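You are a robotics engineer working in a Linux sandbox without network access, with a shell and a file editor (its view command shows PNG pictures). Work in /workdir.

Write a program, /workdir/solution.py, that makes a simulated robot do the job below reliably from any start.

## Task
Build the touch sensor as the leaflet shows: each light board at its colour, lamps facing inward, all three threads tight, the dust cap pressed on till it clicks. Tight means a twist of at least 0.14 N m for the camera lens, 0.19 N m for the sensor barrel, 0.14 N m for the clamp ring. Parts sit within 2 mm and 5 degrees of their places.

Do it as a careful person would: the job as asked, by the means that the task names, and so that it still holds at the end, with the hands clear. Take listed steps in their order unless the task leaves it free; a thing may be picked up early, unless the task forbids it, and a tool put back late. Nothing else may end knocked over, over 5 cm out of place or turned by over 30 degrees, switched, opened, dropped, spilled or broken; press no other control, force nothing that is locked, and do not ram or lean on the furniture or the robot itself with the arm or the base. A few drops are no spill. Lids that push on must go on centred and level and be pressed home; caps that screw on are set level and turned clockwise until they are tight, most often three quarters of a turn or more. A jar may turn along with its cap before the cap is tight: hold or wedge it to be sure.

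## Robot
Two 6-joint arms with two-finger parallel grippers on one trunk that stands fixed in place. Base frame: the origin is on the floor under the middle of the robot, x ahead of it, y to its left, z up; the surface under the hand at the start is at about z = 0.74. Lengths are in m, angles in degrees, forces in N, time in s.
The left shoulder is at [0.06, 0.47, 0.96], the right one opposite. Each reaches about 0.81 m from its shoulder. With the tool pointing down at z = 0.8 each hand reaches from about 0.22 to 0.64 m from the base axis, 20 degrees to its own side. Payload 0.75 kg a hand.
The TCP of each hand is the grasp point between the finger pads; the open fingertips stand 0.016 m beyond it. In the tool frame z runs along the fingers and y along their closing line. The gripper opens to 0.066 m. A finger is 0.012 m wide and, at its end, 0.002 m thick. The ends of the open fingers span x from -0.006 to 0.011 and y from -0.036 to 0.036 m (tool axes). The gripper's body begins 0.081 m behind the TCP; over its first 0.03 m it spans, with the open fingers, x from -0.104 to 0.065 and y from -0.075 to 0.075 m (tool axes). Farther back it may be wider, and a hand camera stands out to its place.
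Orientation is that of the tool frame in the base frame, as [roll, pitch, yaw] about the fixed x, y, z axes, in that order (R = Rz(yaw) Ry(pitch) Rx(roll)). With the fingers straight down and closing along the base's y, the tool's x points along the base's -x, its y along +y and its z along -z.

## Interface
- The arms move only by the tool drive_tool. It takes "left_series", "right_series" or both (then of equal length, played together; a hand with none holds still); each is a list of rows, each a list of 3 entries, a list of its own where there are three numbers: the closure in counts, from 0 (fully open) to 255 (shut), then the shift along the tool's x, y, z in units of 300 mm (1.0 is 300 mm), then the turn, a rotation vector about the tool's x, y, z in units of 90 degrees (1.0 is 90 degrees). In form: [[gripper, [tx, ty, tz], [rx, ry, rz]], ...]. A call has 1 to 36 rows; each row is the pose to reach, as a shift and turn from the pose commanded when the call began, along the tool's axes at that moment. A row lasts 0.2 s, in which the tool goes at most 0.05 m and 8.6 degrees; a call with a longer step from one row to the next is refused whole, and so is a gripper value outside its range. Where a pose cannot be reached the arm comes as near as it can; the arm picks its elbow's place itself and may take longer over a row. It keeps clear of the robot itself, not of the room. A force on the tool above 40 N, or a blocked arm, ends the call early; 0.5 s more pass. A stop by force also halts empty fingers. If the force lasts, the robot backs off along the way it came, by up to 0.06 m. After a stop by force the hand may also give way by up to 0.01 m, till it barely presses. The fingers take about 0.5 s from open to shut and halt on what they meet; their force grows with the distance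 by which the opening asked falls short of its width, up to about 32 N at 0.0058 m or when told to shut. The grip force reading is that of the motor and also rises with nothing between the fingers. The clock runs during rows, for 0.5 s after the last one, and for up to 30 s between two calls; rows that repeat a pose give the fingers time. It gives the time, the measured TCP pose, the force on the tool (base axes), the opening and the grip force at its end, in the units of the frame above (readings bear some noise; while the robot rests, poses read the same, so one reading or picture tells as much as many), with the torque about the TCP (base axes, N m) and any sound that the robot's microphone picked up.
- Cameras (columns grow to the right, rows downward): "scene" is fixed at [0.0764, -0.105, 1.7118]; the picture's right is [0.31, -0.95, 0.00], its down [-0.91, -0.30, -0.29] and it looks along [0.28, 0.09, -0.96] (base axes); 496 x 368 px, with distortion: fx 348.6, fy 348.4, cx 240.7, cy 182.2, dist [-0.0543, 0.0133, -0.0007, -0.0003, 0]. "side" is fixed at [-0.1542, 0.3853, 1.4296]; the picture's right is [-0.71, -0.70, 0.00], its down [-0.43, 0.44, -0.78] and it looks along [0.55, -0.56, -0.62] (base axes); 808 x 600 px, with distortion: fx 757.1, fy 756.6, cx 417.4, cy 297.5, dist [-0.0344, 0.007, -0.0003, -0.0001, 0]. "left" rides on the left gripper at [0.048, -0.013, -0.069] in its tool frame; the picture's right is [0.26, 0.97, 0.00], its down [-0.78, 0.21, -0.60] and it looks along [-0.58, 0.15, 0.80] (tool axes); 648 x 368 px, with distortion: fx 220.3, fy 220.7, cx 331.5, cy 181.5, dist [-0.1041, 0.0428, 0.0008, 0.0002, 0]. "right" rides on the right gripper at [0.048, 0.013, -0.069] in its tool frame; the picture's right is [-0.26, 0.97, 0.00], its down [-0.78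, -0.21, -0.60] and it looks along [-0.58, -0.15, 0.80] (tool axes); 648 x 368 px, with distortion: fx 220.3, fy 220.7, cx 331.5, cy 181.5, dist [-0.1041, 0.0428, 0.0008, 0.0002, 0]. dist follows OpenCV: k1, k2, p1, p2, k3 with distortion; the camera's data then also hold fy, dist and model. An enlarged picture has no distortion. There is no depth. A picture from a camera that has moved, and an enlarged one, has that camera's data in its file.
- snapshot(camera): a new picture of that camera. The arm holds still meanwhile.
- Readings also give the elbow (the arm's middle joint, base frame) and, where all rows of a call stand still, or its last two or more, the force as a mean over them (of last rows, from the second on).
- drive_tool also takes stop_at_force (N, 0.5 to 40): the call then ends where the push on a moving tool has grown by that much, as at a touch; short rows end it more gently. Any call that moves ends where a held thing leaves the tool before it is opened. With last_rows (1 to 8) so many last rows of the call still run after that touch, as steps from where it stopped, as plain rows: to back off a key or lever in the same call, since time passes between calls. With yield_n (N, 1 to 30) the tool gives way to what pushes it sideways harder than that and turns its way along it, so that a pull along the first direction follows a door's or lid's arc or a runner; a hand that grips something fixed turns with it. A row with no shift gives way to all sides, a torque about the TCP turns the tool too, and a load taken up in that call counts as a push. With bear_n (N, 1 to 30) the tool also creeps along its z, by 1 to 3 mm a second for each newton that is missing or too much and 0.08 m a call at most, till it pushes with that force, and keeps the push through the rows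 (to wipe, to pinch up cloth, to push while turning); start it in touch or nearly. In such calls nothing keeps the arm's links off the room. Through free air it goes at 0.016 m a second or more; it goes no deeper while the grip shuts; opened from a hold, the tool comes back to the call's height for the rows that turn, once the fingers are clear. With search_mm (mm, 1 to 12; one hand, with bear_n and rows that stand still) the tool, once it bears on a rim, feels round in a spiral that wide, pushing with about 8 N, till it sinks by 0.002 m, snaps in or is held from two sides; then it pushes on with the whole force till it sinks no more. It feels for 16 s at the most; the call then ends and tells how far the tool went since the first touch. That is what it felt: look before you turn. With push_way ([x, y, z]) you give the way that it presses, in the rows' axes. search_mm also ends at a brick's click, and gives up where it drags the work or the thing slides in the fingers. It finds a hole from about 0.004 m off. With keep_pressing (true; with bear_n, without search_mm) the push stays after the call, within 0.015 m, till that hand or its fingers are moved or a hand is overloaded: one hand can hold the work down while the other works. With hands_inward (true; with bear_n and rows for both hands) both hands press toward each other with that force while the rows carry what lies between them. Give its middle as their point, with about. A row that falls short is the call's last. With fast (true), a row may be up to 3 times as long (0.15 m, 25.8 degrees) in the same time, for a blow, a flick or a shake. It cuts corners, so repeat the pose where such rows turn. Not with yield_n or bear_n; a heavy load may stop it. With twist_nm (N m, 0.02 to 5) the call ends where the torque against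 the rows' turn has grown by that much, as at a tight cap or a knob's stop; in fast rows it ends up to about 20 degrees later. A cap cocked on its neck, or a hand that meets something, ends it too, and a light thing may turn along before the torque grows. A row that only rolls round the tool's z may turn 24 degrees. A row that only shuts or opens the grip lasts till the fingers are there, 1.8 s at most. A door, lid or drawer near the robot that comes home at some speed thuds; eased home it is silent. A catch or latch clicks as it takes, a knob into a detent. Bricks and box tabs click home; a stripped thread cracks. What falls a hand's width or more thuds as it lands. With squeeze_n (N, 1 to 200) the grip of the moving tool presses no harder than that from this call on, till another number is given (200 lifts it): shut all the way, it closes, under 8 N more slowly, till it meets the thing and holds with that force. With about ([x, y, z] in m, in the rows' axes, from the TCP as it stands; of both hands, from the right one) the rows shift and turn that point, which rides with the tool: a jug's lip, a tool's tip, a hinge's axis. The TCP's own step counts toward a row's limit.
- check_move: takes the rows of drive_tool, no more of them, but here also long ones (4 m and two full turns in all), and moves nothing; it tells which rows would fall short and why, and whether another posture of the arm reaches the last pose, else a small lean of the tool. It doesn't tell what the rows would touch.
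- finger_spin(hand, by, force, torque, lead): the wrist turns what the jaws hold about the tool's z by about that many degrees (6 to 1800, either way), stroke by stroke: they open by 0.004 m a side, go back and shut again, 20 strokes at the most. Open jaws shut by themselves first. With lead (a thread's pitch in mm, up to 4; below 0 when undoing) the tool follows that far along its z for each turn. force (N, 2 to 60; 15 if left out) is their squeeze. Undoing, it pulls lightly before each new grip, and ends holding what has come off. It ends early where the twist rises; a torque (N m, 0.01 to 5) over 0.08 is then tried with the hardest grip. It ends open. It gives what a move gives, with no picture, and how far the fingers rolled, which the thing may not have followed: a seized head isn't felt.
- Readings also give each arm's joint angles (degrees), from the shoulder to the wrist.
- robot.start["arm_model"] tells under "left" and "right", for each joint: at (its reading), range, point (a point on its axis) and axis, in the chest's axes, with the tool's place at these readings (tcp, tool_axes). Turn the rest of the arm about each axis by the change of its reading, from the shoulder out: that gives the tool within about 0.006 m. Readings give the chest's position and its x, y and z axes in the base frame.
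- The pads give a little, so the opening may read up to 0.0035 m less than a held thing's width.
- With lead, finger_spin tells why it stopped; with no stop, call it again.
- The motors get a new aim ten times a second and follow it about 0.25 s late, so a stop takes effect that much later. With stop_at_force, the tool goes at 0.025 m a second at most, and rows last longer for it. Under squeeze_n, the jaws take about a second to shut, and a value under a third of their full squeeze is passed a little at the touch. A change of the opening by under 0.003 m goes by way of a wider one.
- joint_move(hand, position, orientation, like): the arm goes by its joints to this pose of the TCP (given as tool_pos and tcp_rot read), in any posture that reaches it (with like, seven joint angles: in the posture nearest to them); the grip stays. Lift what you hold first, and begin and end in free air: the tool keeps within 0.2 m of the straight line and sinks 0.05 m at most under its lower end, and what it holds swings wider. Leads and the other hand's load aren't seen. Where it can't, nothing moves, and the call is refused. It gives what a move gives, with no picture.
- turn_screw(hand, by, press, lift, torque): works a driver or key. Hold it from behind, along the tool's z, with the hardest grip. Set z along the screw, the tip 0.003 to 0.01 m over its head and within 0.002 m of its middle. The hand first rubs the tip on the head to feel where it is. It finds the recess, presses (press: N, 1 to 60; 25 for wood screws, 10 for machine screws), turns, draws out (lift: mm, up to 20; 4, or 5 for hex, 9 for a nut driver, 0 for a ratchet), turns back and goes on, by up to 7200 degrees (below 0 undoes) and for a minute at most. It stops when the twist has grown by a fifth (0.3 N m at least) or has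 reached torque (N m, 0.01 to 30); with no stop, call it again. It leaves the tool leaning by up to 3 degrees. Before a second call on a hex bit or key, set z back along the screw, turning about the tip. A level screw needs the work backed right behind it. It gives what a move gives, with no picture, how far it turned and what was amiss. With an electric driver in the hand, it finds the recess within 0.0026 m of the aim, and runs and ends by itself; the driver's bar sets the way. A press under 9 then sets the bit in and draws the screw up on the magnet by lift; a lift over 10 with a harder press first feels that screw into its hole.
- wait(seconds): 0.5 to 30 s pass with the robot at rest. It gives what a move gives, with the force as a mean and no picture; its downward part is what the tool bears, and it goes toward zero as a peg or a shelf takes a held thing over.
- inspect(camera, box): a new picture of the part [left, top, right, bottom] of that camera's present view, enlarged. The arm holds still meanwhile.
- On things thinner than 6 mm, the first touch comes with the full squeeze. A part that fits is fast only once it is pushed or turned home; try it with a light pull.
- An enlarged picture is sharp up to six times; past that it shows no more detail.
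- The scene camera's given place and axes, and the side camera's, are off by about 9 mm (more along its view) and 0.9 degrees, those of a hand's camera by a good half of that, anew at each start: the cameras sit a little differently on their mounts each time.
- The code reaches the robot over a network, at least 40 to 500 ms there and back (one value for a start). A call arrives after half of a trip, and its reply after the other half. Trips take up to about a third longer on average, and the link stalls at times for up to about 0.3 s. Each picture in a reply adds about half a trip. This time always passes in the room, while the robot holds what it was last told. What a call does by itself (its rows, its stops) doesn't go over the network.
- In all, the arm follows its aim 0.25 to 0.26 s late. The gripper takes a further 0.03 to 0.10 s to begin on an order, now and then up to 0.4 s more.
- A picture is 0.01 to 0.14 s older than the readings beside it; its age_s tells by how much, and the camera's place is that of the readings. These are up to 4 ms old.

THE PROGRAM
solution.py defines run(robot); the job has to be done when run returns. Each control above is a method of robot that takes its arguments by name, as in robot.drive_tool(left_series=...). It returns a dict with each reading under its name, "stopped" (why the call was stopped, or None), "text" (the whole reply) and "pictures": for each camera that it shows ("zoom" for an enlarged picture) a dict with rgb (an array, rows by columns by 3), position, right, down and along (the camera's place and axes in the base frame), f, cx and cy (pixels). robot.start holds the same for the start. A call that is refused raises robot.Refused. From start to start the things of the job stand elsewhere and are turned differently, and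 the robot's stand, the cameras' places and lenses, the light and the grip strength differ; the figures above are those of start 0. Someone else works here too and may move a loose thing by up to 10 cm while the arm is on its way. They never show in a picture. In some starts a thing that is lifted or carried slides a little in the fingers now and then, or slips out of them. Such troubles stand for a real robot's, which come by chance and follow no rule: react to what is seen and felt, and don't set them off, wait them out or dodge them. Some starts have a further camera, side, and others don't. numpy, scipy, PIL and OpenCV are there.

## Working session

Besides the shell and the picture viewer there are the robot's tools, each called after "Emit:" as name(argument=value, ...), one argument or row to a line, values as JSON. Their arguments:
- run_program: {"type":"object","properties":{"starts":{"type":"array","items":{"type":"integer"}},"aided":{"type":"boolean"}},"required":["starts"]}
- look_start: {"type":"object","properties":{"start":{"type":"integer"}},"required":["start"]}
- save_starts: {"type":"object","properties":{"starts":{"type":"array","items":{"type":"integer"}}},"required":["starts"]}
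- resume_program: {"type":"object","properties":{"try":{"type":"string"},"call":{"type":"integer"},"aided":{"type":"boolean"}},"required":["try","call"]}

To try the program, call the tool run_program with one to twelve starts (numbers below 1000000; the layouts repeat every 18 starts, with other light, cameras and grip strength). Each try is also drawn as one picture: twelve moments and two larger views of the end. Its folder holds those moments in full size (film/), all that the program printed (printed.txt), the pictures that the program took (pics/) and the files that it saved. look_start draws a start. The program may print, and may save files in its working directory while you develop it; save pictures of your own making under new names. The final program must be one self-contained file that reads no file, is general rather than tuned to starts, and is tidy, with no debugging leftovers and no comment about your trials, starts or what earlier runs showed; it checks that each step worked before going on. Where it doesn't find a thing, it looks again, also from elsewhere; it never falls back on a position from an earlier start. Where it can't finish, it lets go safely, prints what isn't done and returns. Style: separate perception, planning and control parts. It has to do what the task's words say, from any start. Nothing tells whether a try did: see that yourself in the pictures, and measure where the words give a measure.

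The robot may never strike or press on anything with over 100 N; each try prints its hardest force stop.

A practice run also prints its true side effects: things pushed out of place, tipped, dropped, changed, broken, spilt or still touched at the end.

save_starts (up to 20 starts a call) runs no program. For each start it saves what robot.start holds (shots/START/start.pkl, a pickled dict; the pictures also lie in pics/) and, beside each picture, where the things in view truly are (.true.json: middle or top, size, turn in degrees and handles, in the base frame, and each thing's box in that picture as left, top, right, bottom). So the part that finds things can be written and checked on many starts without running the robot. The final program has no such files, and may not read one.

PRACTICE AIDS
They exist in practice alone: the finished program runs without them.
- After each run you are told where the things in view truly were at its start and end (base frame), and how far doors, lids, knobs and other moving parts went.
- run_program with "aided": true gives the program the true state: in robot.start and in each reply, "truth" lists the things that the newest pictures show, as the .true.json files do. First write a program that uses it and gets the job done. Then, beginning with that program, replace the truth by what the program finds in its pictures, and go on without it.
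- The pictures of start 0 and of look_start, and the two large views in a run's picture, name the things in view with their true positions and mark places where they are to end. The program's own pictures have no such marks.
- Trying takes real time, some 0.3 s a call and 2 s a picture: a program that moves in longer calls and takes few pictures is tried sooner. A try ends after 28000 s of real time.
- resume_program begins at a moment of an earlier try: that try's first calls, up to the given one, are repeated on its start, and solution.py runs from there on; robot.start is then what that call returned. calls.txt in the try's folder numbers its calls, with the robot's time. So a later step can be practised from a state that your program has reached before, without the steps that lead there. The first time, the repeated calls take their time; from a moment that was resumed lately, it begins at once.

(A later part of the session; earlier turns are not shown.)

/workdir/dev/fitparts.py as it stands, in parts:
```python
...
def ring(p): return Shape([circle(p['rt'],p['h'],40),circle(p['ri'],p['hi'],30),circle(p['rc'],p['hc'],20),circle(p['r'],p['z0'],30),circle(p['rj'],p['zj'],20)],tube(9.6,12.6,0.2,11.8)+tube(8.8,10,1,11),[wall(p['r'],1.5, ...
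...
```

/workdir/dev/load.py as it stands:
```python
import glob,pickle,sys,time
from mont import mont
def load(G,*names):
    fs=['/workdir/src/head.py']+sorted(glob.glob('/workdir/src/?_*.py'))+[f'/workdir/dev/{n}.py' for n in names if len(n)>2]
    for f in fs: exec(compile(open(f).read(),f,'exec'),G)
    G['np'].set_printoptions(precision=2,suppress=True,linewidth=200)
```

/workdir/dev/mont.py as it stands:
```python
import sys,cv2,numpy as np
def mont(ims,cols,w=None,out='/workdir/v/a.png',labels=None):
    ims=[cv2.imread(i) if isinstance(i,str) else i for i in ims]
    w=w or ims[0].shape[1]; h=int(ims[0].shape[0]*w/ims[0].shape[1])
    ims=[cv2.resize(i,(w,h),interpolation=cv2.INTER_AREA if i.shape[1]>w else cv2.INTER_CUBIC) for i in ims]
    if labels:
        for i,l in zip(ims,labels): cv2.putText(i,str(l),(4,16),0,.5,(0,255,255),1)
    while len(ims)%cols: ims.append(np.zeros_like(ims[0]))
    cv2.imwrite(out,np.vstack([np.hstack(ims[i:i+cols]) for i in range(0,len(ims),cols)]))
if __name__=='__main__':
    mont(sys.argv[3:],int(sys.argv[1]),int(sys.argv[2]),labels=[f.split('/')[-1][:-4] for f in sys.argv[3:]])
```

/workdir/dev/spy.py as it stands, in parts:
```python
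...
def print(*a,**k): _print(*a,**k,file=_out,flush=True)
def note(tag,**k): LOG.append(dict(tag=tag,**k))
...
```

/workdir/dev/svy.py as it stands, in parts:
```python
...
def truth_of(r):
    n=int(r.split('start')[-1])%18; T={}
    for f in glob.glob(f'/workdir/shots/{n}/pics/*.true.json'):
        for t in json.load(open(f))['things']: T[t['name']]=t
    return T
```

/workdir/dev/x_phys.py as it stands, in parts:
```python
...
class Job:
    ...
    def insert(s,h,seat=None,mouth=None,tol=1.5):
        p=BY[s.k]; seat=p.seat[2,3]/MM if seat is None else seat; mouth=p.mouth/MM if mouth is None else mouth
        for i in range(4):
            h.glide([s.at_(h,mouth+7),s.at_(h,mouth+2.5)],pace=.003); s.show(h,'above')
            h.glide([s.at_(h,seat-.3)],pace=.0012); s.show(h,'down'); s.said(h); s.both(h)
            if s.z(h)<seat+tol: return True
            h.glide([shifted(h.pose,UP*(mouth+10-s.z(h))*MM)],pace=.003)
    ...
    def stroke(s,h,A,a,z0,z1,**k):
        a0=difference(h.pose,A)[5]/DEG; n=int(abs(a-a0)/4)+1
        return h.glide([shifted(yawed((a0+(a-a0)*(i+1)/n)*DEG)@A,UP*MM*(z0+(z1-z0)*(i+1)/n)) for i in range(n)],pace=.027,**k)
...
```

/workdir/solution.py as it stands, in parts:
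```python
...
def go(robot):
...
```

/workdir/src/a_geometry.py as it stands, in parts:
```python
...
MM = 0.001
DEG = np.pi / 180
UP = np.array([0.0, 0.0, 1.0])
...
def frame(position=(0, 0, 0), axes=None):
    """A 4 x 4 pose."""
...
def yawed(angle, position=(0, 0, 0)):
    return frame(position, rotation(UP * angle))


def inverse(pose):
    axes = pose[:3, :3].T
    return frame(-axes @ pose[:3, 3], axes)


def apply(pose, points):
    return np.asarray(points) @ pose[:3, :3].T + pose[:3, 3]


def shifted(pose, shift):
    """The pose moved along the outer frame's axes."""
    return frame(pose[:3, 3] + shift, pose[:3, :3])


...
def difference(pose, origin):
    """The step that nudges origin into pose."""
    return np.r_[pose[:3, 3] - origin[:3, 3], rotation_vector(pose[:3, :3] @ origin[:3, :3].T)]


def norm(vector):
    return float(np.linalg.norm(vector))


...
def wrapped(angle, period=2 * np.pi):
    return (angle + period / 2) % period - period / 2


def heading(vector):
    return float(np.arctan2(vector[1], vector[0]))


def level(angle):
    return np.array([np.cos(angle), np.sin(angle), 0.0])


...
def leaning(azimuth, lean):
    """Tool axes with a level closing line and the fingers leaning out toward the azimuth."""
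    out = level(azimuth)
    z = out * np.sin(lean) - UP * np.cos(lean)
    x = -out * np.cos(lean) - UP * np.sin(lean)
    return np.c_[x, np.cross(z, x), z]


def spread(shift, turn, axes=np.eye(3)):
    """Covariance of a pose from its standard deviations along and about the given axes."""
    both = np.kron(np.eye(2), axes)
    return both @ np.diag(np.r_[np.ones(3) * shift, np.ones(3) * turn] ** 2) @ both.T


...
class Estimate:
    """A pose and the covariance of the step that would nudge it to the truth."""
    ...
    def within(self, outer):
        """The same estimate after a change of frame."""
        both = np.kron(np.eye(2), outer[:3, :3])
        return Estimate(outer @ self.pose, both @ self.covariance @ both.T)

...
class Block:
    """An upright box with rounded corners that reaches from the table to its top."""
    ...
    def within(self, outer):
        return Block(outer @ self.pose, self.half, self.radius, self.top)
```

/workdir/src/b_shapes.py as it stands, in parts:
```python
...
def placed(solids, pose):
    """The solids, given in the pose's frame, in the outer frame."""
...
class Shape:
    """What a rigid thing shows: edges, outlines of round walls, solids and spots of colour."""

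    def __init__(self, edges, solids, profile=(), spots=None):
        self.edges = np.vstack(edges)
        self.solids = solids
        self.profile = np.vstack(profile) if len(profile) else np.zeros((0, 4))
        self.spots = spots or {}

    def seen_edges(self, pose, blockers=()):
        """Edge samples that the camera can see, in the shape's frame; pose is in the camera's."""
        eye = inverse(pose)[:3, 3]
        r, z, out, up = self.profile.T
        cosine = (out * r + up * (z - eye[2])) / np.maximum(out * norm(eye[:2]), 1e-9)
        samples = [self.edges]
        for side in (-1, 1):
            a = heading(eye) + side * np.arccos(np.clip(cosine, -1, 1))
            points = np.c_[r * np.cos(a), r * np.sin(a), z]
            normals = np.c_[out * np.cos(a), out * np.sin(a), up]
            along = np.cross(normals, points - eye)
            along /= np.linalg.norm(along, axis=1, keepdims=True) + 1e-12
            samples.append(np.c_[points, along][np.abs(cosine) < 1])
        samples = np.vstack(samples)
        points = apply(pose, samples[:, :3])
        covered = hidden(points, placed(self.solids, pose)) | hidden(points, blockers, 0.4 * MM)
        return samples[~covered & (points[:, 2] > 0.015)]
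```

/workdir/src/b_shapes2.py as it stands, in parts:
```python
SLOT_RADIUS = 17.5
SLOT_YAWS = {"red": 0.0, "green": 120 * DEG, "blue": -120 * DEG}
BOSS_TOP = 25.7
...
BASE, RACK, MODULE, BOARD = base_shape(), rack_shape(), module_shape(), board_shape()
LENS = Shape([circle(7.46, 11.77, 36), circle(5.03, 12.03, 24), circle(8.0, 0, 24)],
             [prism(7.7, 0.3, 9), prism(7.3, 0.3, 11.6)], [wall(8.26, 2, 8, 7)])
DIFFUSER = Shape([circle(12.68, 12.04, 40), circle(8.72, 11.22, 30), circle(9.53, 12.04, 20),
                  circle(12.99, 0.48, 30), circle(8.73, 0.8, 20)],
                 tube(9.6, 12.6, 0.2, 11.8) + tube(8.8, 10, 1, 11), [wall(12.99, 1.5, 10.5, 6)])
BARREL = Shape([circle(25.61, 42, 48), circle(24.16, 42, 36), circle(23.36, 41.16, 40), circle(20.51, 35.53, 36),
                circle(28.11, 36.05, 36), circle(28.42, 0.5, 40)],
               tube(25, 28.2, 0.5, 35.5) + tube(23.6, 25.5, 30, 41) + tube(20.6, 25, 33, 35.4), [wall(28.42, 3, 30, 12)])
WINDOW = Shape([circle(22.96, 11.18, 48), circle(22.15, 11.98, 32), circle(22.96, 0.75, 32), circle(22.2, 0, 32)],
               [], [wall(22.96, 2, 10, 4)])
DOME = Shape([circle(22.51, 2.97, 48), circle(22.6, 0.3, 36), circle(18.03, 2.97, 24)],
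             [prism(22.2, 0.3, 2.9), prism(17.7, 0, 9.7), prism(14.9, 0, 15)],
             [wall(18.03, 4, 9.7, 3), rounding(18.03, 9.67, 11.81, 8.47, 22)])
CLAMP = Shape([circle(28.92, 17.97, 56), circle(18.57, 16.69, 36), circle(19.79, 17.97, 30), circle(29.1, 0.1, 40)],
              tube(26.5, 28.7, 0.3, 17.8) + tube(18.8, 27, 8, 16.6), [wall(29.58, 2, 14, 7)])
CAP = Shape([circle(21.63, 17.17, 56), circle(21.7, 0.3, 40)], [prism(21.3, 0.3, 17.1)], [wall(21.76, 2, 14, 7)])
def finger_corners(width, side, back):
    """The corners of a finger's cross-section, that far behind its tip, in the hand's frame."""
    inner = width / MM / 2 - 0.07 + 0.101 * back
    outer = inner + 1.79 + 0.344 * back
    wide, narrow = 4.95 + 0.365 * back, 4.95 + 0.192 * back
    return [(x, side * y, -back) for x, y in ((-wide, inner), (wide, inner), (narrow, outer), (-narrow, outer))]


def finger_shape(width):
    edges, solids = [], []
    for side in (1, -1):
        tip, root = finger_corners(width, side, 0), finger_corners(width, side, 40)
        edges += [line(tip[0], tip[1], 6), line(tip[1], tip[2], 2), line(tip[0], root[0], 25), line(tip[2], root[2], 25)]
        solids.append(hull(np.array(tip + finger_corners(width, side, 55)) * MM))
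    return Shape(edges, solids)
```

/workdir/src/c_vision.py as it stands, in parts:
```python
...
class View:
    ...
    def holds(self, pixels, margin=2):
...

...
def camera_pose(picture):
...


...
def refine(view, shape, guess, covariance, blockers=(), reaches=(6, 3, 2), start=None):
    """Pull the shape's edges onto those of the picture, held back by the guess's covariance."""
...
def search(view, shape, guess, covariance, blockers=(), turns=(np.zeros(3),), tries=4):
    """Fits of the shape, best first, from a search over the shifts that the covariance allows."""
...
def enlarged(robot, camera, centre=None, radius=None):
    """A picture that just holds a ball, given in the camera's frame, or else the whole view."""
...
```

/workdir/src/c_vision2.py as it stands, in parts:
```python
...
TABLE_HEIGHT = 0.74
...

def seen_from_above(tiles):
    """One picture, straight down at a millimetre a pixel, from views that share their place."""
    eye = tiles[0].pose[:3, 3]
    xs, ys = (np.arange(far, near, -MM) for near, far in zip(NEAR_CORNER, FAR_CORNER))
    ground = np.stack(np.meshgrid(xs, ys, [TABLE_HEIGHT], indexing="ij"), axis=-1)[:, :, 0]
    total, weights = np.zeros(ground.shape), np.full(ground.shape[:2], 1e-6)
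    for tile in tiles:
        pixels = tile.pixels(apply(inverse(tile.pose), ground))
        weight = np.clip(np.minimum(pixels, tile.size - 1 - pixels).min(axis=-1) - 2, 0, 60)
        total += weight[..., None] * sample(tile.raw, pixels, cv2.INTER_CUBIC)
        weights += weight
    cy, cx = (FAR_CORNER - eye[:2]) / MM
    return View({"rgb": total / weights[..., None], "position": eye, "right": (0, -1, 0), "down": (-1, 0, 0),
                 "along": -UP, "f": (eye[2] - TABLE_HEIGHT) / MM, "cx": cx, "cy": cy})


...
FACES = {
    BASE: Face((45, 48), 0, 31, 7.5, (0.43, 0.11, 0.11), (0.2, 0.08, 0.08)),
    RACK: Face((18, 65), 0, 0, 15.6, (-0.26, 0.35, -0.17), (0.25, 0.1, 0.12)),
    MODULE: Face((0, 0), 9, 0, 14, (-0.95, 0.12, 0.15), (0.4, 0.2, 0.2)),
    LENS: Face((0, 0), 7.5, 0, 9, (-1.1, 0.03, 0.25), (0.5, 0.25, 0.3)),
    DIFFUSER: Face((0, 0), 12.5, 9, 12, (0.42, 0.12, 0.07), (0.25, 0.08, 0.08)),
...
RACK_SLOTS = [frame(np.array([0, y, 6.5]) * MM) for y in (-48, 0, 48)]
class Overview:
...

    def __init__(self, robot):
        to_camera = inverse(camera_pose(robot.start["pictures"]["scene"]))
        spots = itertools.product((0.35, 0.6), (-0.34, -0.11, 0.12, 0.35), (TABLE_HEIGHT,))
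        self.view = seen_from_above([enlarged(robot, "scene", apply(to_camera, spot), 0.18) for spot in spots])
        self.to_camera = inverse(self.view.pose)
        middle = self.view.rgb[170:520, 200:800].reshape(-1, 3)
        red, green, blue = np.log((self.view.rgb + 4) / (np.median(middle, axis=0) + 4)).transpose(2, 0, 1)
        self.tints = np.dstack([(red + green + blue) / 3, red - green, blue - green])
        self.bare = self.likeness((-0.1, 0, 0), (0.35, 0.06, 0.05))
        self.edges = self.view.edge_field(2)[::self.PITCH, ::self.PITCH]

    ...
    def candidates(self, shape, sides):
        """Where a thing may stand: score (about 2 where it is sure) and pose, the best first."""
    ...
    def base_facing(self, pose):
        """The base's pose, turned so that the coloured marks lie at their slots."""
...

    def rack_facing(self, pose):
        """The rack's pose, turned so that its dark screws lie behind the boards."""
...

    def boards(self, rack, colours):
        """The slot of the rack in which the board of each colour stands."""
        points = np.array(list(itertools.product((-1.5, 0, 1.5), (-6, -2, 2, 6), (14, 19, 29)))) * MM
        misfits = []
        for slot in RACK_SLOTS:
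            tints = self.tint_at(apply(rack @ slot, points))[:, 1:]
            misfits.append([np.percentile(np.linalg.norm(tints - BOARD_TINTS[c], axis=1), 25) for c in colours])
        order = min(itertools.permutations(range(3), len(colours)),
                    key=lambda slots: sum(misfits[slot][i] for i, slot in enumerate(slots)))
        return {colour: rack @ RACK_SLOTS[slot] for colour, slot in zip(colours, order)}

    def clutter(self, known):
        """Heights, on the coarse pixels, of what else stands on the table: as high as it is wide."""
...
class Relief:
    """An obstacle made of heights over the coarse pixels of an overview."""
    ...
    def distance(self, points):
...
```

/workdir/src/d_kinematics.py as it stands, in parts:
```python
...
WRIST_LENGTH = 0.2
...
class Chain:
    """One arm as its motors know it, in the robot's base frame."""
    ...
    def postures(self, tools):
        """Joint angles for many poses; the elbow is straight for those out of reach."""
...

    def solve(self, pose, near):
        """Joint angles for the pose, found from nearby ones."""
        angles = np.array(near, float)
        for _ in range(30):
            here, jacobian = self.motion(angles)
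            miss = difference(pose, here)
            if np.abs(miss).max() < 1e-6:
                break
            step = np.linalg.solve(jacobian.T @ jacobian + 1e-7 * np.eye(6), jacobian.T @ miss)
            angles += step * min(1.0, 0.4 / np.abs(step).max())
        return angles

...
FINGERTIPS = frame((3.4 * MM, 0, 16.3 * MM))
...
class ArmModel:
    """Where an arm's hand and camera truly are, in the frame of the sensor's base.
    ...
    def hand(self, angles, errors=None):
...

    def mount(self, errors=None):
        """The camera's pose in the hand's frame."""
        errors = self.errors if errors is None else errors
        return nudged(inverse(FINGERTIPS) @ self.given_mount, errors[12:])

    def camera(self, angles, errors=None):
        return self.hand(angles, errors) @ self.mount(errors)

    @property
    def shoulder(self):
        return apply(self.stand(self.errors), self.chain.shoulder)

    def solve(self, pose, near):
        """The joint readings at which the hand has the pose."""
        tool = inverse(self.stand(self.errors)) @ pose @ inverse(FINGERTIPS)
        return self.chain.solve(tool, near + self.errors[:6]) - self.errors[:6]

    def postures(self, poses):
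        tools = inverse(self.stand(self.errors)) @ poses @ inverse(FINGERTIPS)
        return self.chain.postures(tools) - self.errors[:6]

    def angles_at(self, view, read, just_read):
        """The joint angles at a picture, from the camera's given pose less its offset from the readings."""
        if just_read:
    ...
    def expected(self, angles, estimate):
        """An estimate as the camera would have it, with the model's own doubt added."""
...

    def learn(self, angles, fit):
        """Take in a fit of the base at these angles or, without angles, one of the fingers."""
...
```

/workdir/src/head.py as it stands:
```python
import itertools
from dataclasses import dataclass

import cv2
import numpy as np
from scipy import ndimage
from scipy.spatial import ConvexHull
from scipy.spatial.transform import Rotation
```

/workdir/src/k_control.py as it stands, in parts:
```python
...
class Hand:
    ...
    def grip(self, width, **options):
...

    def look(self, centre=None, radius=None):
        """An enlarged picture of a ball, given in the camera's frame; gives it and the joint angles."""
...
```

View /workdir/v/a.png

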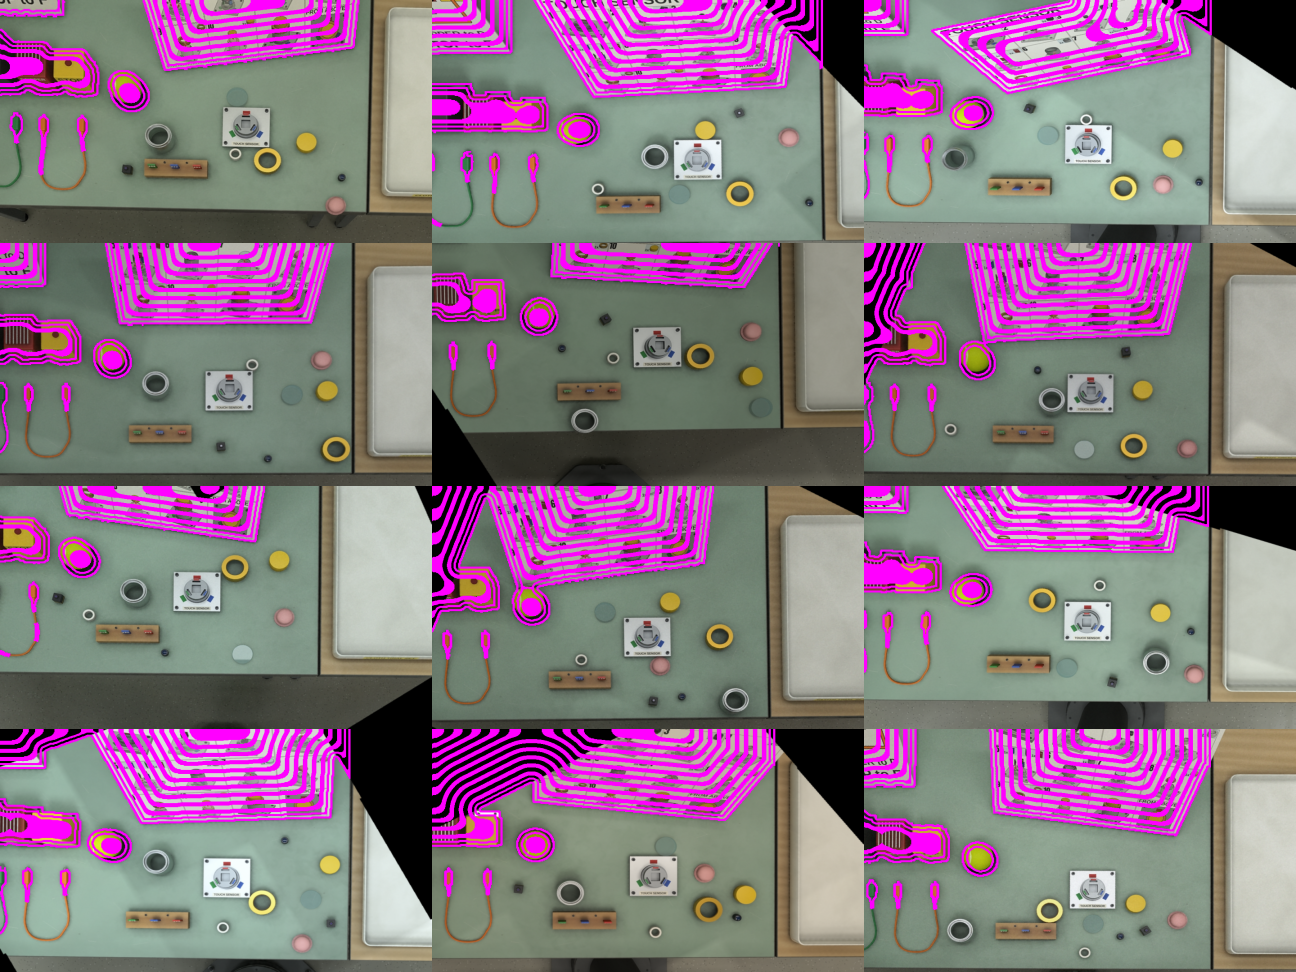

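```bash
cd /workdir; mkdir -p old/v1; cp src/* old/v1/; cat > src/e_parts.py <<'E'
# ======================================================================
# The parts, their places and the ways to hold them
# ======================================================================
LEANS = np.arange(-45, 56, 5) * DEG
FULL_OPENING = 66 * MM
FINGER_GAP = 5 * MM


def shortfall(value, least, enough):
    """A cost that is nil where the value is enough and 1 at the least that will do."""
    return np.maximum((enough - value) / (enough - least), 0) ** 2


def finger_pose(azimuth, lean, low, ahead):
    """The hand's pose with its lowest corner at that height and its tips that far ahead (mm)."""
    return frame((level(azimuth) * ahead + UP * (low + 5 * abs(np.sin(lean)))) * MM, leaning(azimuth, lean))


def lean_cost(lean):
    return (lean / (45 * DEG)) ** 2 + 0.5 * (lean < 0)


@dataclass
class Hold:
    """Ways to hold a part across one width, and the gap by which each finger opens to let go.

    Each way is the hand's pose in the part's frame, how far the part is left to sink, and a cost.
    """
    width: float
    gap: float
    ways: list

    def opening(self, gap=None):
        return min(self.width + 2 * (gap or self.gap), FULL_OPENING)


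def plain_hold(width, low, drop=0.0):
    ways = [(finger_pose(0, lean, low, 3.5 * np.clip(lean / (25 * DEG), -1, 1)), drop * MM, lean_cost(lean))
            for lean in LEANS]
    return Hold(width * MM, FINGER_GAP, ways)


def board_hold(azimuths, width, side, lows, gap):
    """Ways to hold a board by two sides of that breadth, high enough to pass the diffuser ring."""
    along, up = np.meshgrid(np.arange(0.25, side, 0.5) - side / 2, np.arange(15.25, 29, 0.5))
    ways = []
    for azimuth, lean, low, ahead in itertools.product(np.array(azimuths) * DEG, LEANS, lows, (-2, 0, 2, 3.5, 5)):
        pose = finger_pose(azimuth, lean, low, ahead)
        x, _, z = apply(inverse(pose), (along[..., None] * level(azimuth) + up[..., None] * UP) * MM).T / MM
        covered = 0.25 * np.sum((z < 0) & (np.abs(x) < 4.95 - 0.2 * z))
        cost = lean_cost(lean) + shortfall(covered, 2.2 * side ** 0.7 + 2, 5 * side ** 0.7 + 7) * 2
        ways += [(pose, drop * MM, cost + (drop / 4) ** 2) for drop in (0, 2, 3, 4) if cost < 6]
    return Hold(width * MM, gap * MM, ways)


@dataclass
class Thread:
    """A thread: the twist that makes it tight, the squeezes at which the fingers slip before and
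    after that twist is reached, and the length of a last stroke."""
    torque: float
    running_squeeze: float
    final_squeeze: float
    final_stroke: float
    turning: float = 3 * 360 * DEG


@dataclass(eq=False)
class Part:
    """A part: its shape, the room it takes (mm), its holds and its seat.

    Its foot enters at the height of the mouth and comes to rest, until it is screwed or pressed
    home, at the height of the rest. It looks the same from so many sides, or from all with none.
    """
    name: str
    shape: Shape
    bulk: list
    holds: list
    seat: np.ndarray
    rest: float
    mouth: float
    sides: int = 0
    thread: Thread = None

    def blocks(self, pose):
        return [Block(pose, np.array(half) * MM, radius * MM, top * MM) for *half, radius, top in self.bulk]

    @property
    def height(self):
        return max(top for *_, top in self.bulk) * MM

    @property
    def radius(self):
        return max(np.hypot(x, y) + radius for x, y, radius, _ in self.bulk) * MM

    def turns(self, pose):
        """The poses in which the part looks the same as in this one."""
        count = self.sides or 36
        return np.array([pose @ yawed(2 * np.pi * i / count) for i in range(count)])

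    def turned_like(self, pose, other):
        """Of the poses in which the part looks the same, the one that is nearest to the other."""
        spin = heading(pose[:3, :3].T @ other[:3, 0])
        return pose @ yawed(spin - wrapped(spin, 2 * np.pi / self.sides) if self.sides else spin)


def round_part(name, shape, bulk, hold, heights, thread=None):
    seat, rest, mouth = np.array(heights) * MM
    return Part(name, shape, [(0, 0, *step) for step in bulk], [hold], frame(UP * seat), rest, mouth, thread=thread)


BOARD_HOLDS = [board_hold((0, 180), 16, 3, (20, 22, 23.5, 25), 3), board_hold((90, -90), 3.1, 16, (25.2,), 2)]
BOARDS = {colour: Part(colour + " light board", BOARD, [(1.6, 8, 0, 29)], BOARD_HOLDS,
                       yawed(yaw) @ frame(np.array([SLOT_RADIUS, 0, 18.3]) * MM), 18.3 * MM, BOSS_TOP * MM, sides=1)
          for colour, yaw in SLOT_YAWS.items()}
DUST_CAP = round_part("dust cap", CAP, [(22, 17.4)], plain_hold(44, 7), (70.2, 71.5, 80))
PARTS = [
    Part("camera module", MODULE, [(8.9, 8.9, 0, 17.7), (0, 0, 4.7, 22.1)], [plain_hold(17.8, 11)],
         frame(UP * 18 * MM), 18 * MM, BOSS_TOP * MM, sides=4),
    round_part("camera lens", LENS, [(8.2, 12)], plain_hold(16.2, 3.2), (36.2, 38.2, 40.1),
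               Thread(0.14, 14, 200, 50 * DEG)),
    round_part("diffuser ring", DIFFUSER, [(13, 12)], plain_hold(26, 4), (35.9, 35.9, 48.2)),
    *BOARDS.values(),
    round_part("sensor barrel", BARREL, [(28.5, 36), (26, 42)], plain_hold(57, 18), (16.2, 19, BOSS_TOP),
               Thread(0.19, 8, 12, 15 * DEG)),
    round_part("clear window", WINDOW, [(23, 12)], plain_hold(46, 6, 1.5), (51.7, 51.7, 58.2)),
    round_part("gel dome", DOME, [(22.4, 3.1), (17.9, 14), (13, 18.6)], plain_hold(35.8, 4.5), (63.8, 63.8, 67)),
    round_part("clamp ring", CLAMP, [(29.6, 18)], plain_hold(59, 6), (52.4, 55, 58.2), Thread(0.14, 8, 11, 15 * DEG)),
    DUST_CAP,
]
BASE_BLOCKS = [Block(np.eye(4), np.array([48, 51.5]) * MM, 0, 10.9 * MM),
               Block(np.eye(4), (0, 0), 28.1 * MM, 15.9 * MM), Block(np.eye(4), (0, 0), 25 * MM, BOSS_TOP * MM)]


@dataclass
class Load:
    """A part in a hand: its pose in the hand's frame, the plan for it and where it came from."""
    part: Part
    held: np.ndarray
    transfer: "Transfer"
    origin: np.ndarray
E
cat > src/f_bench.py <<'E'
# ======================================================================
# Perception: what stands where (from here on, poses are in the frame of the sensor's base)
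# ======================================================================
SURE_SCORE = 1.6


def on_base(pose):
    return norm(pose[:2, 3]) < 30 * MM


class Bench:
    """The places of the base, the rack, the parts and everything else on the table."""

    def __init__(self):
        self.to_robot = None
        self.rack = None
        self.clutter = None
        self.places = {}
        self.misses = []

    def forget_loose_things(self):
        self.rack = self.clutter = None
        self.places = {part: pose for part, pose in self.places.items() if on_base(pose)}

    def missed(self, part):
        """Note that a part is not where it was thought to be."""
        self.misses.append((part, self.places.pop(part)[:3, 3]))

    def take_in(self, overview):
        """Fill in, from an overview, what has no place yet."""
        if self.to_robot is None:
            score, pose = overview.candidates(BASE, 2)[0]
            if score < SURE_SCORE:
                return
            self.to_robot = overview.base_facing(pose)
        self.find_boards(overview)
        self.find_others(overview)
        if self.clutter is None:
            known = [block.within(self.to_robot) for block in self.blocks()]
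            self.clutter = Relief(overview.clutter(known), self.to_robot)

    def find_boards(self, overview):
        score, pose = overview.candidates(RACK, 2)[0]
        if score > SURE_SCORE:
            rack = overview.rack_facing(pose)
            self.rack = inverse(self.to_robot) @ rack
            wanted = [colour for colour, part in BOARDS.items() if part not in self.places]
            for colour, place in overview.boards(rack, wanted).items():
                self.places[BOARDS[colour]] = inverse(self.to_robot) @ place

    def find_others(self, overview):
        offers = []
        for part in PARTS:
            if part not in self.places and part.shape in FACES:
                for score, pose in overview.candidates(part.shape, part.sides):
                    pose = inverse(self.to_robot) @ pose
                    misses = sum(other is part and norm(at - pose[:3, 3]) < 10 * MM for other, at in self.misses)
                    offers.append((score - 0.1 * misses, part, pose))
        for score, part, pose in sorted(offers, key=lambda offer: -offer[0]):
            room = min(block.distance(pose[:3, 3]) for block in self.blocks())
            if score > SURE_SCORE and part not in self.places and room > part.radius / 2:
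                self.places[part] = pose
                print("  found", part.name, "%.2f" % score, f1(pose[:3, 3] / MM))  #D

    def blocks(self, without=None):
        blocks = list(BASE_BLOCKS)
        if self.rack is not None:
            blocks.append(Block(self.rack, np.array([20, 68]) * MM, 0, 17 * MM))
        return blocks + [block for part, pose in self.places.items() if part is not without
                         for block in part.blocks(pose)]

    def obstacles(self, without=None):
        return self.blocks(without) + ([self.clutter] if self.clutter else [])

    def solids(self, near, without):
        """The solids around a point that may hide a shape from a hand's camera."""
        things = [(BASE, BASE, np.eye(4)), (RACK, RACK, self.rack)]
        things += [(part, part.shape, pose) for part, pose in self.places.items()]
        return [solid for thing, shape, pose in things
                if thing is not without and pose is not None and norm((pose[:3, 3] - near)[:2]) < 0.14
                for solid in placed(shape.solids, pose)]


class Eye:
    """Measures things with the camera of one hand."""

    def __init__(self, hand, bench):
        self.hand = hand
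        self.bench = bench

    @property
    def model(self):
        return self.hand.model

    def blockers(self, without, load=None):
        in_hand = finger_shape(self.hand.width).solids + (placed(load.part.shape.solids, load.held) if load else [])
        camera = self.model.camera(self.hand.angles)
        return (placed(in_hand, inverse(self.model.mount()))
                + placed(self.bench.solids(camera[:3, 3], without), inverse(camera)))

    def study_base(self, load=None):
        """Find the base and let the arm's model learn from it; tells whether it was found."""
        base = Estimate(np.eye(4), spread(0.6 * MM, 0.3 * DEG))
        rough = self.model.expected(self.hand.angles, base)
        view, angles = self.hand.look(rough.position, 0.06 + 2 * rough.doubt)
        guess, blockers = self.model.expected(angles, base), self.blockers(BASE, load)
        fit = search(view, BASE, guess.pose, guess.covariance, blockers)[0]
        fit = refine(view, BASE, fit.pose, spread(10 * MM, 3 * DEG), blockers, (3, 2))
        found = fit.support > 0.6 and fit.count > 60
        trace(self, "base", fit, guess.pose, BASE, blockers)  #D
        if found:
            self.model.learn(angles, fit)
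        return found

    def study_fingers(self):
        """Find the empty fingers and let the arm's model learn how its camera is mounted."""
        guess = self.model.expected(None, Estimate(np.eye(4), spread(0.5 * MM, 0.3 * DEG)))
        view, _ = self.hand.look(guess.position, 0.05)
        shape = finger_shape(self.hand.width)
        fit = search(view, shape, guess.pose, guess.covariance)[0]
        fit = refine(view, shape, fit.pose, spread(3 * MM, 1 * DEG), (), (3, 2))
        trace(self, "fingers", fit, guess.pose, shape, ())  #D
        if fit.support > 0.5:
            self.model.learn(None, fit)
        return fit.support > 0.5

    def fit_part(self, part, estimate, turns, in_hand):
        """A part's pose, near an estimate in the base's or the hand's frame; None if it isn't seen."""
        rough = self.model.expected(None if in_hand else self.hand.angles, estimate)
        ball = np.hypot(part.radius, part.height / 2) + 2.5 * rough.doubt
        view, angles = self.hand.look(apply(rough.pose, UP * part.height / 2), ball)
        guess = self.model.expected(None if in_hand else angles, estimate)
        camera = self.model.mount() if in_hand else self.model.camera(angles)
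        fit = search(view, part.shape, guess.pose, guess.covariance, self.blockers(part),
                     [camera[:3, :3].T @ turn for turn in turns])[0]
        trace(self, part.name + " held" * in_hand, fit, guess.pose, part.shape, self.blockers(part))  #D
        return camera @ fit.pose if fit.support > 0.45 and fit.count > 20 else None

    def standing(self, part, pose, doubt):
        """The pose of a part that stands on the table or in the rack, about that near to the pose."""
        tilts, spin = ((2, 5), 2) if part.sides == 1 else ((0.4, 0.4), 5)
        estimate = Estimate(pose, spread(np.array([doubt, doubt, 0.8 * MM]), np.array([*tilts, spin]) * DEG, pose[:3, :3]))
        turns = [UP * angle * DEG for angle in ((-8, 0, 8) if part.sides > 1 else (0,))]
        found = self.fit_part(part, estimate, turns, False)
        if found is None or part.sides == 1:
            return found
        return yawed(heading((found if part.sides else pose)[:3, 0]), found[:3, 3])

    def seated(self, part, pose):
        """The pose of a part that was left in this pose on the base."""
        estimate = Estimate(pose, spread(np.array([1, 1, 2]) * MM, np.array([2, 4, 2]) * DEG, pose[:3, :3]))
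        return self.fit_part(part, estimate, [pose[:3, 1] * angle * DEG for angle in (-4, 0, 4)], False)

    def in_fingers(self, load):
        """The pose of a held part in the hand's frame; it may have slid or swung between the pads."""
        estimate = Estimate(load.held, spread(np.array([2, 0.4, 2]) * MM, np.array([1.5, 6, 1.5]) * DEG))
        return self.fit_part(load.part, estimate, [np.array([0, angle * DEG, 0]) for angle in (-8, 0, 8)], True)
E
cat > src/h_planning.py <<'E'
# ======================================================================
# Planning
# ======================================================================
NO_WAY = 40
TRAVEL_ROOM = 14 * MM
STUDY_VIEWS = [(0, 10, 120, 0), (-55, 8, 80, 10), (-45, 30, 70, 15), (0, 35, 70, 20),
               (50, 28, 70, 15), (60, 5, 80, 0), (0, -10, 90, -5), (10, 18, 60, 20)]


def hand_balls(width, camera_side):
    """Rows (centre, radius, wanted clearance) of balls that cover the hand."""
    balls = []
    for side, back in itertools.product((1, -1), (0, 2, 4, 6.5, 9, 12, 16, 22, 30, 42, 58)):
        corners = np.array(finger_corners(width, side, back))
        points = [*corners, corners[:2].mean(axis=0), corners[2:].mean(axis=0)]
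        balls += [(*point, 0, 2.5 + back / 10) for point in points]
    balls += [(x, y, -112, 16, 12) for x in (-12, 5) for y in (-60, -30, 0, 30, 60)]
    balls += [(x, side * (width / MM / 2 + 14), -82, 16, 10) for x in (-16, 10) for side in (1, -1)]
    balls += [(52, 13 * camera_side, -99, 14, 12), (-88, -14, -128, 24, 12), (-88, 14, -128, 24, 12),
              (-50, 0, -135, 22, 12), (0, 0, -145, 42, 15), (0, 0, -200, 42, 15)]
    return np.array(balls) * MM


class Reach:
    """Judges and chooses poses of one hand among obstacles."""

    def __init__(self, model, obstacles):
        self.model = model
        self.obstacles = obstacles

    def strain(self, angles):
        """The cost of coming near a joint's end, a straight elbow or a straight wrist."""
        chain = self.model.chain
        room = np.minimum(angles - chain.limits[:, 0], chain.limits[:, 1] - angles) / DEG
        elbow = (angles[:, 2] - chain.rest[2] + chain.rest_bends[2]) / DEG
        costs = shortfall(np.c_[room, elbow, angles[:, 4] / DEG],
                          np.array([3, 1, 3, 25, 3, 5, 32, 14]), np.array([10, 5, 10, 90, 15, 15, 56, 40]))
        return costs @ [1, 1, 1, 1, 1, 1, 4, 2] + NO_WAY * (costs.max(axis=1) > 1)

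    def clearance(self, poses, balls):
        """How far each ball of the hand is from the nearest obstacle, for each pose."""
        points = np.einsum("nij,mj->nmi", poses[:, :3, :3], balls[:, :3]) + poses[:, None, :3, 3]
        low, high = points.min(axis=(0, 1)), points.max(axis=(0, 1))
        clear = points[..., 2]
        for obstacle in self.obstacles:
            if obstacle.distance((low + high) / 2) < norm(high - low) / 2 + 0.06:
                clear = np.minimum(clear, obstacle.distance(points))
        return clear - balls[:, 3]

    def balls(self, *widths):
        return np.unique(np.vstack([hand_balls(width, np.sign(self.model.mount()[1, 3])) for width in widths]), axis=0)

    def cost(self, poses, *widths):
        """The cost of each pose, with the fingers at these openings."""
        flat, balls = np.reshape(poses, (-1, 4, 4)), self.balls(*widths)
        cost = self.strain(self.model.postures(flat))
        possible = cost < NO_WAY
        if possible.any():
            cost[possible] += 3 * shortfall(self.clearance(flat[possible], balls) / balls[:, 4], 0.15, 1).max(axis=1)
        return cost.reshape(np.shape(poses)[:-2])

    def raised(self, pose, height):
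        """The pose at that height or above, drawn in toward the shoulder till the elbow is well bent."""
        pose = shifted(pose, UP * max(height - pose[2, 3], 0))
        wrist = apply(pose @ inverse(FINGERTIPS), -UP * WRIST_LENGTH) - self.model.shoulder
        spare = norm(wrist[:2]) - np.sqrt(max((0.93 * sum(self.model.chain.links)) ** 2 - wrist[2] ** 2, 0.01))
        return shifted(pose, -max(spare, 0) * level(heading(wrist)))

    def route(self, start, goal, width, load=None):
        """Joint angles that lead up from a pose, across as low as is safe, and down to the goal."""
        balls = self.balls(width)
        if load:
            corners = np.vstack([block.corners(0) for block in load.part.blocks(load.held)])
            balls = np.r_[balls, np.c_[corners, np.zeros((len(corners), 2))]]
        for height in np.arange(0.04, 0.3, 0.012):
            ends = self.model.postures(np.array([self.raised(start, height), self.raised(goal, height), goal]))
            poses = np.array([self.model.hand(angles) for angles in np.linspace(ends[0], ends[1], 25)])
            if self.clearance(poses, balls).min() > TRAVEL_ROOM:
                break
        return [ends[0], ends[1], self.model.solve(goal, ends[2])]

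    def turning_range(self, pose, width):
        """How far back and forth a hand that holds a part on the base's axis can turn about it."""
        angles = np.arange(-150, 151, 5) * DEG
        costs = self.cost(np.array([yawed(angle) @ pose for angle in angles]), width)
        middle = len(angles) // 2
        runs, _ = ndimage.label(costs < max(2.5, costs[middle - 7:middle + 1].max() + 0.2))
        return angles[runs == runs[middle]][[0, -1]]

    def viewpoint(self, target, swing, lean, height, steeper):
        """A free pose from which the hand's camera sees a point; angles in degrees, height in mm."""
        azimuth = heading(target - self.model.shoulder) + swing * DEG
        pose = frame(axes=leaning(azimuth, lean * DEG))
        camera = pose @ self.model.mount()
        dip = np.arctan2(-camera[2, 2], norm(camera[:2, 2])) + steeper * DEG
        position = target - level(azimuth) * (height * MM + camera[2, 3] - target[2]) / np.tan(dip) - camera[:3, 3]
        for rise in np.arange(0, 0.1, 0.01):
            view = self.raised(shifted(pose, np.r_[position[:2], 0]), height * MM + rise)
            if self.clearance(view[None], self.balls(FULL_OPENING)).min() > TRAVEL_ROOM + 2 * self.model.doubt:
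                break
        return view


@dataclass
class Transfer:
    """How one hand is to take a part and put it down: its grip, and its poses at both ends."""
    side: str
    hold: Hold
    grip: np.ndarray
    drop: float
    pick: np.ndarray
    place: np.ndarray
    cost: float


def best_transfer(reaches, part, start, failed=()):
    """The cheapest way to take a part to its seat with one hand, shunning the picks that failed."""
    goal = shifted(part.seat, UP * (part.rest - part.seat[2, 3]))
    options = []
    for (side, reach), hold in itertools.product(reaches.items(), part.holds):
        grips, drops, costs = map(np.array, zip(*hold.ways))
        picks, places = (part.turns(pose) @ grips[:, None] for pose in (start, goal))
        places[..., 2, 3] += drops[:, None]
        at_pick = reach.cost(picks, hold.width, hold.opening(FINGER_GAP))
        at_place = reach.cost(places, hold.width, hold.opening())
        if part.thread:
            at_place = np.max([np.roll(at_place, step, axis=1) for step in range(8)], axis=0)
        for cost, poses in ((at_pick, picks), (at_place, places)):
            cost += 0.1 * np.abs(reach.model.postures(poses.reshape(-1, 4, 4))[:, 3]).reshape(cost.shape)
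        for pose in failed:
            at_pick += np.exp(-4 * (3 - np.einsum("gtij,ij->gt", picks[..., :3, :3], pose[:3, :3])))
        totals = costs + at_pick.min(axis=1) + at_place.min(axis=1)
        best = totals.argmin()
        options.append(Transfer(side, hold, grips[best], drops[best], picks[best, at_pick[best].argmin()],
                                places[best, at_place[best].argmin()], totals[best]))
    return min(options, key=lambda option: option.cost)


def best_press(reaches, point):
    """The side and the pose in which shut fingers can best press down on a point."""
    leans = LEANS[LEANS >= 0]
    poses = np.array([[shifted(finger_pose(azimuth, lean, 0, 4 * min(lean / (10 * DEG), 1)), point)
                       for azimuth in np.arange(0, 360, 10) * DEG] for lean in leans])
    options = []
    for side, reach in reaches.items():
        twisted = np.abs(reach.model.postures(poses.reshape(-1, 4, 4))[:, [3, 5]]).sum(axis=1)
        costs = (reach.cost(poses, 0) + lean_cost(leans)[:, None]).ravel() + 0.3 * twisted
        options.append((costs.min(), side, poses.reshape(-1, 4, 4)[costs.argmin()]))
    return min(options, key=lambda option: option[0])[1:]
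E
python3 - <<'E'
p='/workdir/src/d_kinematics.py'; s=open(p).read()
s=s.replace('''    def solve(self, pose, near):
        """The joint readings at which''','''    @property
    def doubt(self):
        """About how far off the hand may be when it is over the base."""
        return self.expected(self.postures(frame(UP * 0.1, leaning(heading(-self.shoulder), 0.5))[None])[0],
                             Estimate(np.eye(4), np.zeros((6, 6)))).doubt

    def solve(self, pose, near):
        """The joint readings at which''')
open(p,'w').write(s)
p='/workdir/src/b_shapes.py'; s=open(p).read()
s=s.replace('''edges, outlines of round walls, solids and spots of colour."""

    def __init__(self, edges, solids, profile=(), spots=None):''','''edges, solids and the outlines of round walls."""

    def __init__(self, edges, solids, profile=()):''').replace("        self.spots = spots or {}\n","")
open(p,'w').write(s)
p='/workdir/src/c_vision2.py'; s=open(p).read()
s=s.replace('''    def __init__(self, robot):
        to_camera = inverse(camera_pose(robot.start["pictures"]["scene"]))
        spots = itertools.product((0.35, 0.6), (-0.34, -0.11, 0.12, 0.35), (TABLE_HEIGHT,))
        self.view = seen_from_above([enlarged(robot, "scene", apply(to_camera, spot), 0.18) for spot in spots])
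        self.to_camera = inverse(self.view.pose)
        middle = self.view.rgb[170:520, 200:800].reshape(-1, 3)
        red, green, blue = np.log((self.view.rgb + 4) / (np.median(middle, axis=0) + 4)).transpose(2, 0, 1)
''','''    def __init__(self, tiles):
        self.view = seen_from_above(tiles)
        self.to_camera = inverse(self.view.pose)
        rgb = np.maximum(self.view.rgb, 0) + 4
        middle = rgb[170:520, 200:800].reshape(-1, 3)
        red, green, blue = np.log(rgb / np.median(middle[middle.min(axis=1) > 20], axis=0)).transpose(2, 0, 1)
''')
s=s.replace('''def seen_from_above(tiles):''','''def table_tiles(robot, camera):
    """Enlarged pictures of a fixed camera that together show the table."""
    to_camera = inverse(camera_pose(robot.start["pictures"][camera]))
    spots = itertools.product((0.35, 0.62), (-0.34, -0.11, 0.12, 0.35), (TABLE_HEIGHT,))
    return [enlarged(robot, camera, apply(to_camera, spot), 0.19) for spot in spots]


def seen_from_above(tiles):''')
s=s.replace('''        return {colour: rack @ RACK_SLOTS[slot] for colour, slot in zip(colours, order)}''','''        print("  boards", order, np.round(misfits, 2).tolist())  #D
        return {colour: rack @ RACK_SLOTS[slot] for colour, slot in zip(colours, order)}''')
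open(p,'w').write(s)
E
cat > dev/plans.py <<'E'
import sys; sys.path.insert(0,'/workdir/dev')
from load import *
load(globals(),'svy','trace')
def bench_of(n):
    T=truth_of('start%d'%n); st=pickle.load(open(f'/workdir/shots/{n}/start.pkl','rb'))
    B=np.array(T['blue light board']['centre'])+[.107,-.15,0]; B[2]=.74; b=Bench(); b.to_robot=frame(B); b.rack=frame((-.107,.15,0))
    for p in PARTS:
        t=T.get(p.name)
        if t: b.places[p]=yawed(t['yaw']*DEG if p.sides==4 else 0,np.r_[(np.array(t['centre'])-B)[:2],t['foot_top_z'][0]-.74])
    return b,{s:ArmModel(Chain(st,s),st,inverse(b.to_robot)) for s in('left','right')}
if __name__=='__main__':
  for n in map(int,sys.argv[1:]):
    b,M=bench_of(n); line='%2d'%n; t0=time.time()
    for p in PARTS:
        if p in b.places:
            T=best_transfer({s:Reach(M[s],b.obstacles(p)) for s in M},p,b.places[p]); line+=' |'+describe(T,p)
        b.places[p]=p.seat
    print(line,'%.0fs'%(time.time()-t0))
E
cat > dev/trace.py <<'E'
def f1(a): return np.array2string(np.asarray(a,float),precision=1,separator=' ',suppress_small=True)
def dm(d): return f1(np.asarray(d)[:3]/MM)+f1(np.asarray(d)[3:]/DEG)
def describe(T,p):
    s='%s%.0f c%.1f'%(T.side[0],np.arcsin(-T.grip[2,0])/DEG,T.cost)
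    if p.sides==1:
        az=heading(T.grip[:3,1])-np.pi/2; lean=np.arcsin(-T.grip[2,0])
        s+=' az%.0f lo%.0f ah%.0f dr%.0f'%(wrapped(az)/DEG,T.grip[2,3]/MM-5*abs(np.sin(lean)),T.grip[:3,3]@level(az)/MM,T.drop/MM)
    return s
def trace(eye,what,fit,guess,shape,blockers):
    h=eye.hand; C=h.model.mount() if 'held' in what or 'fingers' in what else h.model.camera(h.angles)
    note('fit',what=what,pose=fit.pose,guess=guess,shape=[k for k,v in globals().items() if v is shape][:1],width=h.width,bl=[b.astype(np.float32) for b in blockers],n=h.robot.n,support=fit.support)
    print('   see#%d %s %.2f %d'%(h.robot.n,what,fit.support,fit.count),dm(difference(C@fit.pose,C@guess)))
E
python3 dev/plans.py 0 1 2 4 6 8 9 11 14
```

```text
 0 |l55 c2.9 |r25 c0.4 |r20 c0.3 |r35 c3.1 az0 lo24 ah5 dr3 |l30 c1.4 az-180 lo20 ah-2 dr0 |r-35 c7.5 az-90 lo25 ah4 dr3 |l45 c43.2 |r-30 c7.2 |r20 c0.3 |r25 c0.5 |r20 c0.3 9s
 1 |r10 c0.1 |r10 c0.1 |l50 c2.1 |r5 c0.3 az0 lo22 ah5 dr0 |l35 c1.5 az-180 lo20 ah0 dr0 |r15 c3.7 az90 lo25 ah-2 dr4 |r20 c0.3 |r0 c1.5 |r0 c0.0 |r5 c0.0 |r-10 c1.0 13s
 2 |l25 c0.8 |r25 c0.6 |l30 c4.8 |l35 c2.2 az0 lo24 ah5 dr3 |l15 c0.2 az-180 lo20 ah-2 dr0 |l20 c4.4 az90 lo25 ah-2 dr4 |l25 c0.6 |l20 c1.8 |r25 c0.3 |r25 c0.6 |r25 c0.3 10s
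 4 |l50 c4.6 |l45 c3.1 |l40 c1.7 |l55 c7.7 az0 lo25 ah4 dr4 |l30 c2.2 az-180 lo20 ah0 dr0 |l-30 c10.9 az-90 lo25 ah4 dr4 |l45 c3.1 |r40 c2.9 |r40 c1.5 |r45 c2.8 |r40 c1.4 6s
 6 |l45 c1.2 |l35 c1.5 |l30 c0.6 |l40 c3.7 az0 lo24 ah5 dr4 |l25 c0.5 az-180 lo20 ah-2 dr0 |l-25 c5.2 az-90 lo25 ah4 dr4 |l35 c1.5 |l30 c2.1 |r50 c3.1 |r55 c48.0 |r55 c3.1 6s
 8 |r45 c1.3 |r35 c1.4 |r45 c2.4 |l45 c4.3 az0 lo24 ah5 dr4 |l25 c0.4 az-180 lo20 ah-2 dr0 |l-25 c5.4 az-90 lo25 ah4 dr4 |r35 c1.4 |r30 c2.1 |r30 c0.6 |l35 c1.2 |r30 c0.6 7s
 9 |l0 c0.0 |l5 c0.0 |r50 c2.1 |l5 c0.1 az0 lo22 ah5 dr0 |l10 c0.1 az-180 lo22 ah-2 dr0 |l0 c0.1 az0 lo20 ah5 dr0 |l0 c0.0 |l10 c1.5 |l25 c0.6 |l5 c0.0 |l45 c1.8 12s
11 |l15 c0.2 |l30 c2.9 |l10 c0.1 |l15 c1.0 az0 lo22 ah5 dr2 |l10 c0.1 az-180 lo22 ah-2 dr0 |l15 c2.1 az0 lo22 ah5 dr2 |l15 c0.1 |l25 c2.0 |r30 c0.8 |l25 c0.9 |r35 c0.8 10s
14 |l45 c1.3 |l15 c0.1 |l10 c0.1 |l15 c1.0 az0 lo22 ah5 dr2 |l10 c0.1 az-180 lo22 ah-2 dr0 |l10 c2.7 az0 lo22 ah5 dr0 |l15 c0.1 |l15 c1.6 |r50 c3.5 |l55 c5.3 |l-20 c5.8 9s
```

```bash
cd /workdir; cat > /tmp/p.py <<'E'
import sys; sys.path.insert(0,'/workdir/dev')
from plans import *
for n,name in((0,'barrel'),(0,'window'),(6,'clamp')):
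    b,M=bench_of(n)
    for p in PARTS:
        if name in p.name: break
        b.places[p]=p.seat
    print(n,name,f1(b.places[p][:3,3]/MM),[(q.name,f1(v[:2,3]/MM)) for q,v in b.places.items() if 0<norm(v[:2,3]-b.places[p][:2,3])<.1 and not on_base(v)])
    for s in M:
        R=Reach(M[s],b.obstacles(p)); h=p.holds[0]; G=np.array([w[0] for w in h.ways])
        pk=p.turns(b.places[p])@G[:,None]; pl=p.turns(p.seat)@G[:,None]
        a=R.cost(pk,h.width,h.opening()); c=R.cost(pl,h.width,h.opening()); c7=np.max([np.roll(c,k,axis=1) for k in range(8)],axis=0)
        print(s,'pick ',a.min(1).round().astype(int)); print(s,'place',c.min(1).round().astype(int)); print(s,'strok',c7.min(1).round().astype(int))
print(LEANS/DEG, M['left'].chain.limits.T/DEG, M['left'].chain.links)
E
python3 /tmp/p.py
```

```text
0 barrel [-38. 184.   0.] []
left pick  [0 0 0 0 0 0 0 0 0 0 0 0 0 0 0 0 0 0 0 0 0]
left place [ 1  1  1  3 47 71 70 70 70 70 70 70 70 71 49  3  1  1  1  0  0]
left strok [46 45 47 56 72 71 71 70 70 70 70 70 70 71 72 73 49 45 42 44 49]
right pick  [ 4 47 61 75 74 73 73 72 72 72 72 72 72 73 74 75 76 49  4  3  4]
right place [ 0  0  0  0  0  0  0  2 45 61 48  3  1  0  0  0  0  0  0  0  0]
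right strok [44 43  2 42 42 42 43 44 48 64 49  4  2  1  0  0  1 43 44 44 44]
0 window [70. 21.  0.] []
left pick  [27 27 49 77 76 75 74 74 73 73 73 74 74 75 76 77 52 28 28 27 28]
left place [ 6  6  7  9 47 68 67 67 67 67 67 67 67 68 49  9  7  7  6  6  6]
left strok [46 45 47 55 69 68 68 67 67 67 67 67 67 68 68 69 48 45  8 43 48]
right pick  [17 12  7  5 45 55 74 74 73 73 73 74 74 69 46 10 14 12 16 18 20]
right place [ 6  6  6  6  6  6  6  8 46 67 48  9  7  6  6  6  6  6  6  6  6]
right strok [44 42  8 42 42 42 43 44 48 67 50 44  8  6  6  6  7 42 44 44 44]
6 clamp [ 55. -83.   0.] [('dust cap', '[  75. -180.]')]
left pick  [52 73 78 77 76 75 74 74 73 73 73 74 74 75 75 76 78 79 54 48 46]
left place [ 0  0  0  0  1  3 47 67 67 67 67 67 49  3  1  0  0  0  0  0  0]
left strok [45 45 44 44 44 46 55 67 67 67 67 67 67 48 44  2  1  1 43 44 47]
right pick  [ 2  2  3 48 76 75 74 74 73 73 73 74 74 75 76 51  6  2  2  1  1]
right place [ 2  3 47 70 69 68 68 67 67 67 67 67 67 68 68 69 49  4  2  2  1]
right strok [53 73 71 70 69 69 68 68 67 67 67 67 68 68 69 69 71 72 57 48 45]
[-45. -40. -35. -30. -25. -20. -15. -10.  -5.   0.   5.  10.  15.  20.  25.  30.  35.  40.  45.  50.  55.] [[-175. -104.    2. -175. -105. -175.]
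 [ 175.   70.  178.  175.  126.  175.]] [0.3058491294739942, 0.2999769657823747]
```

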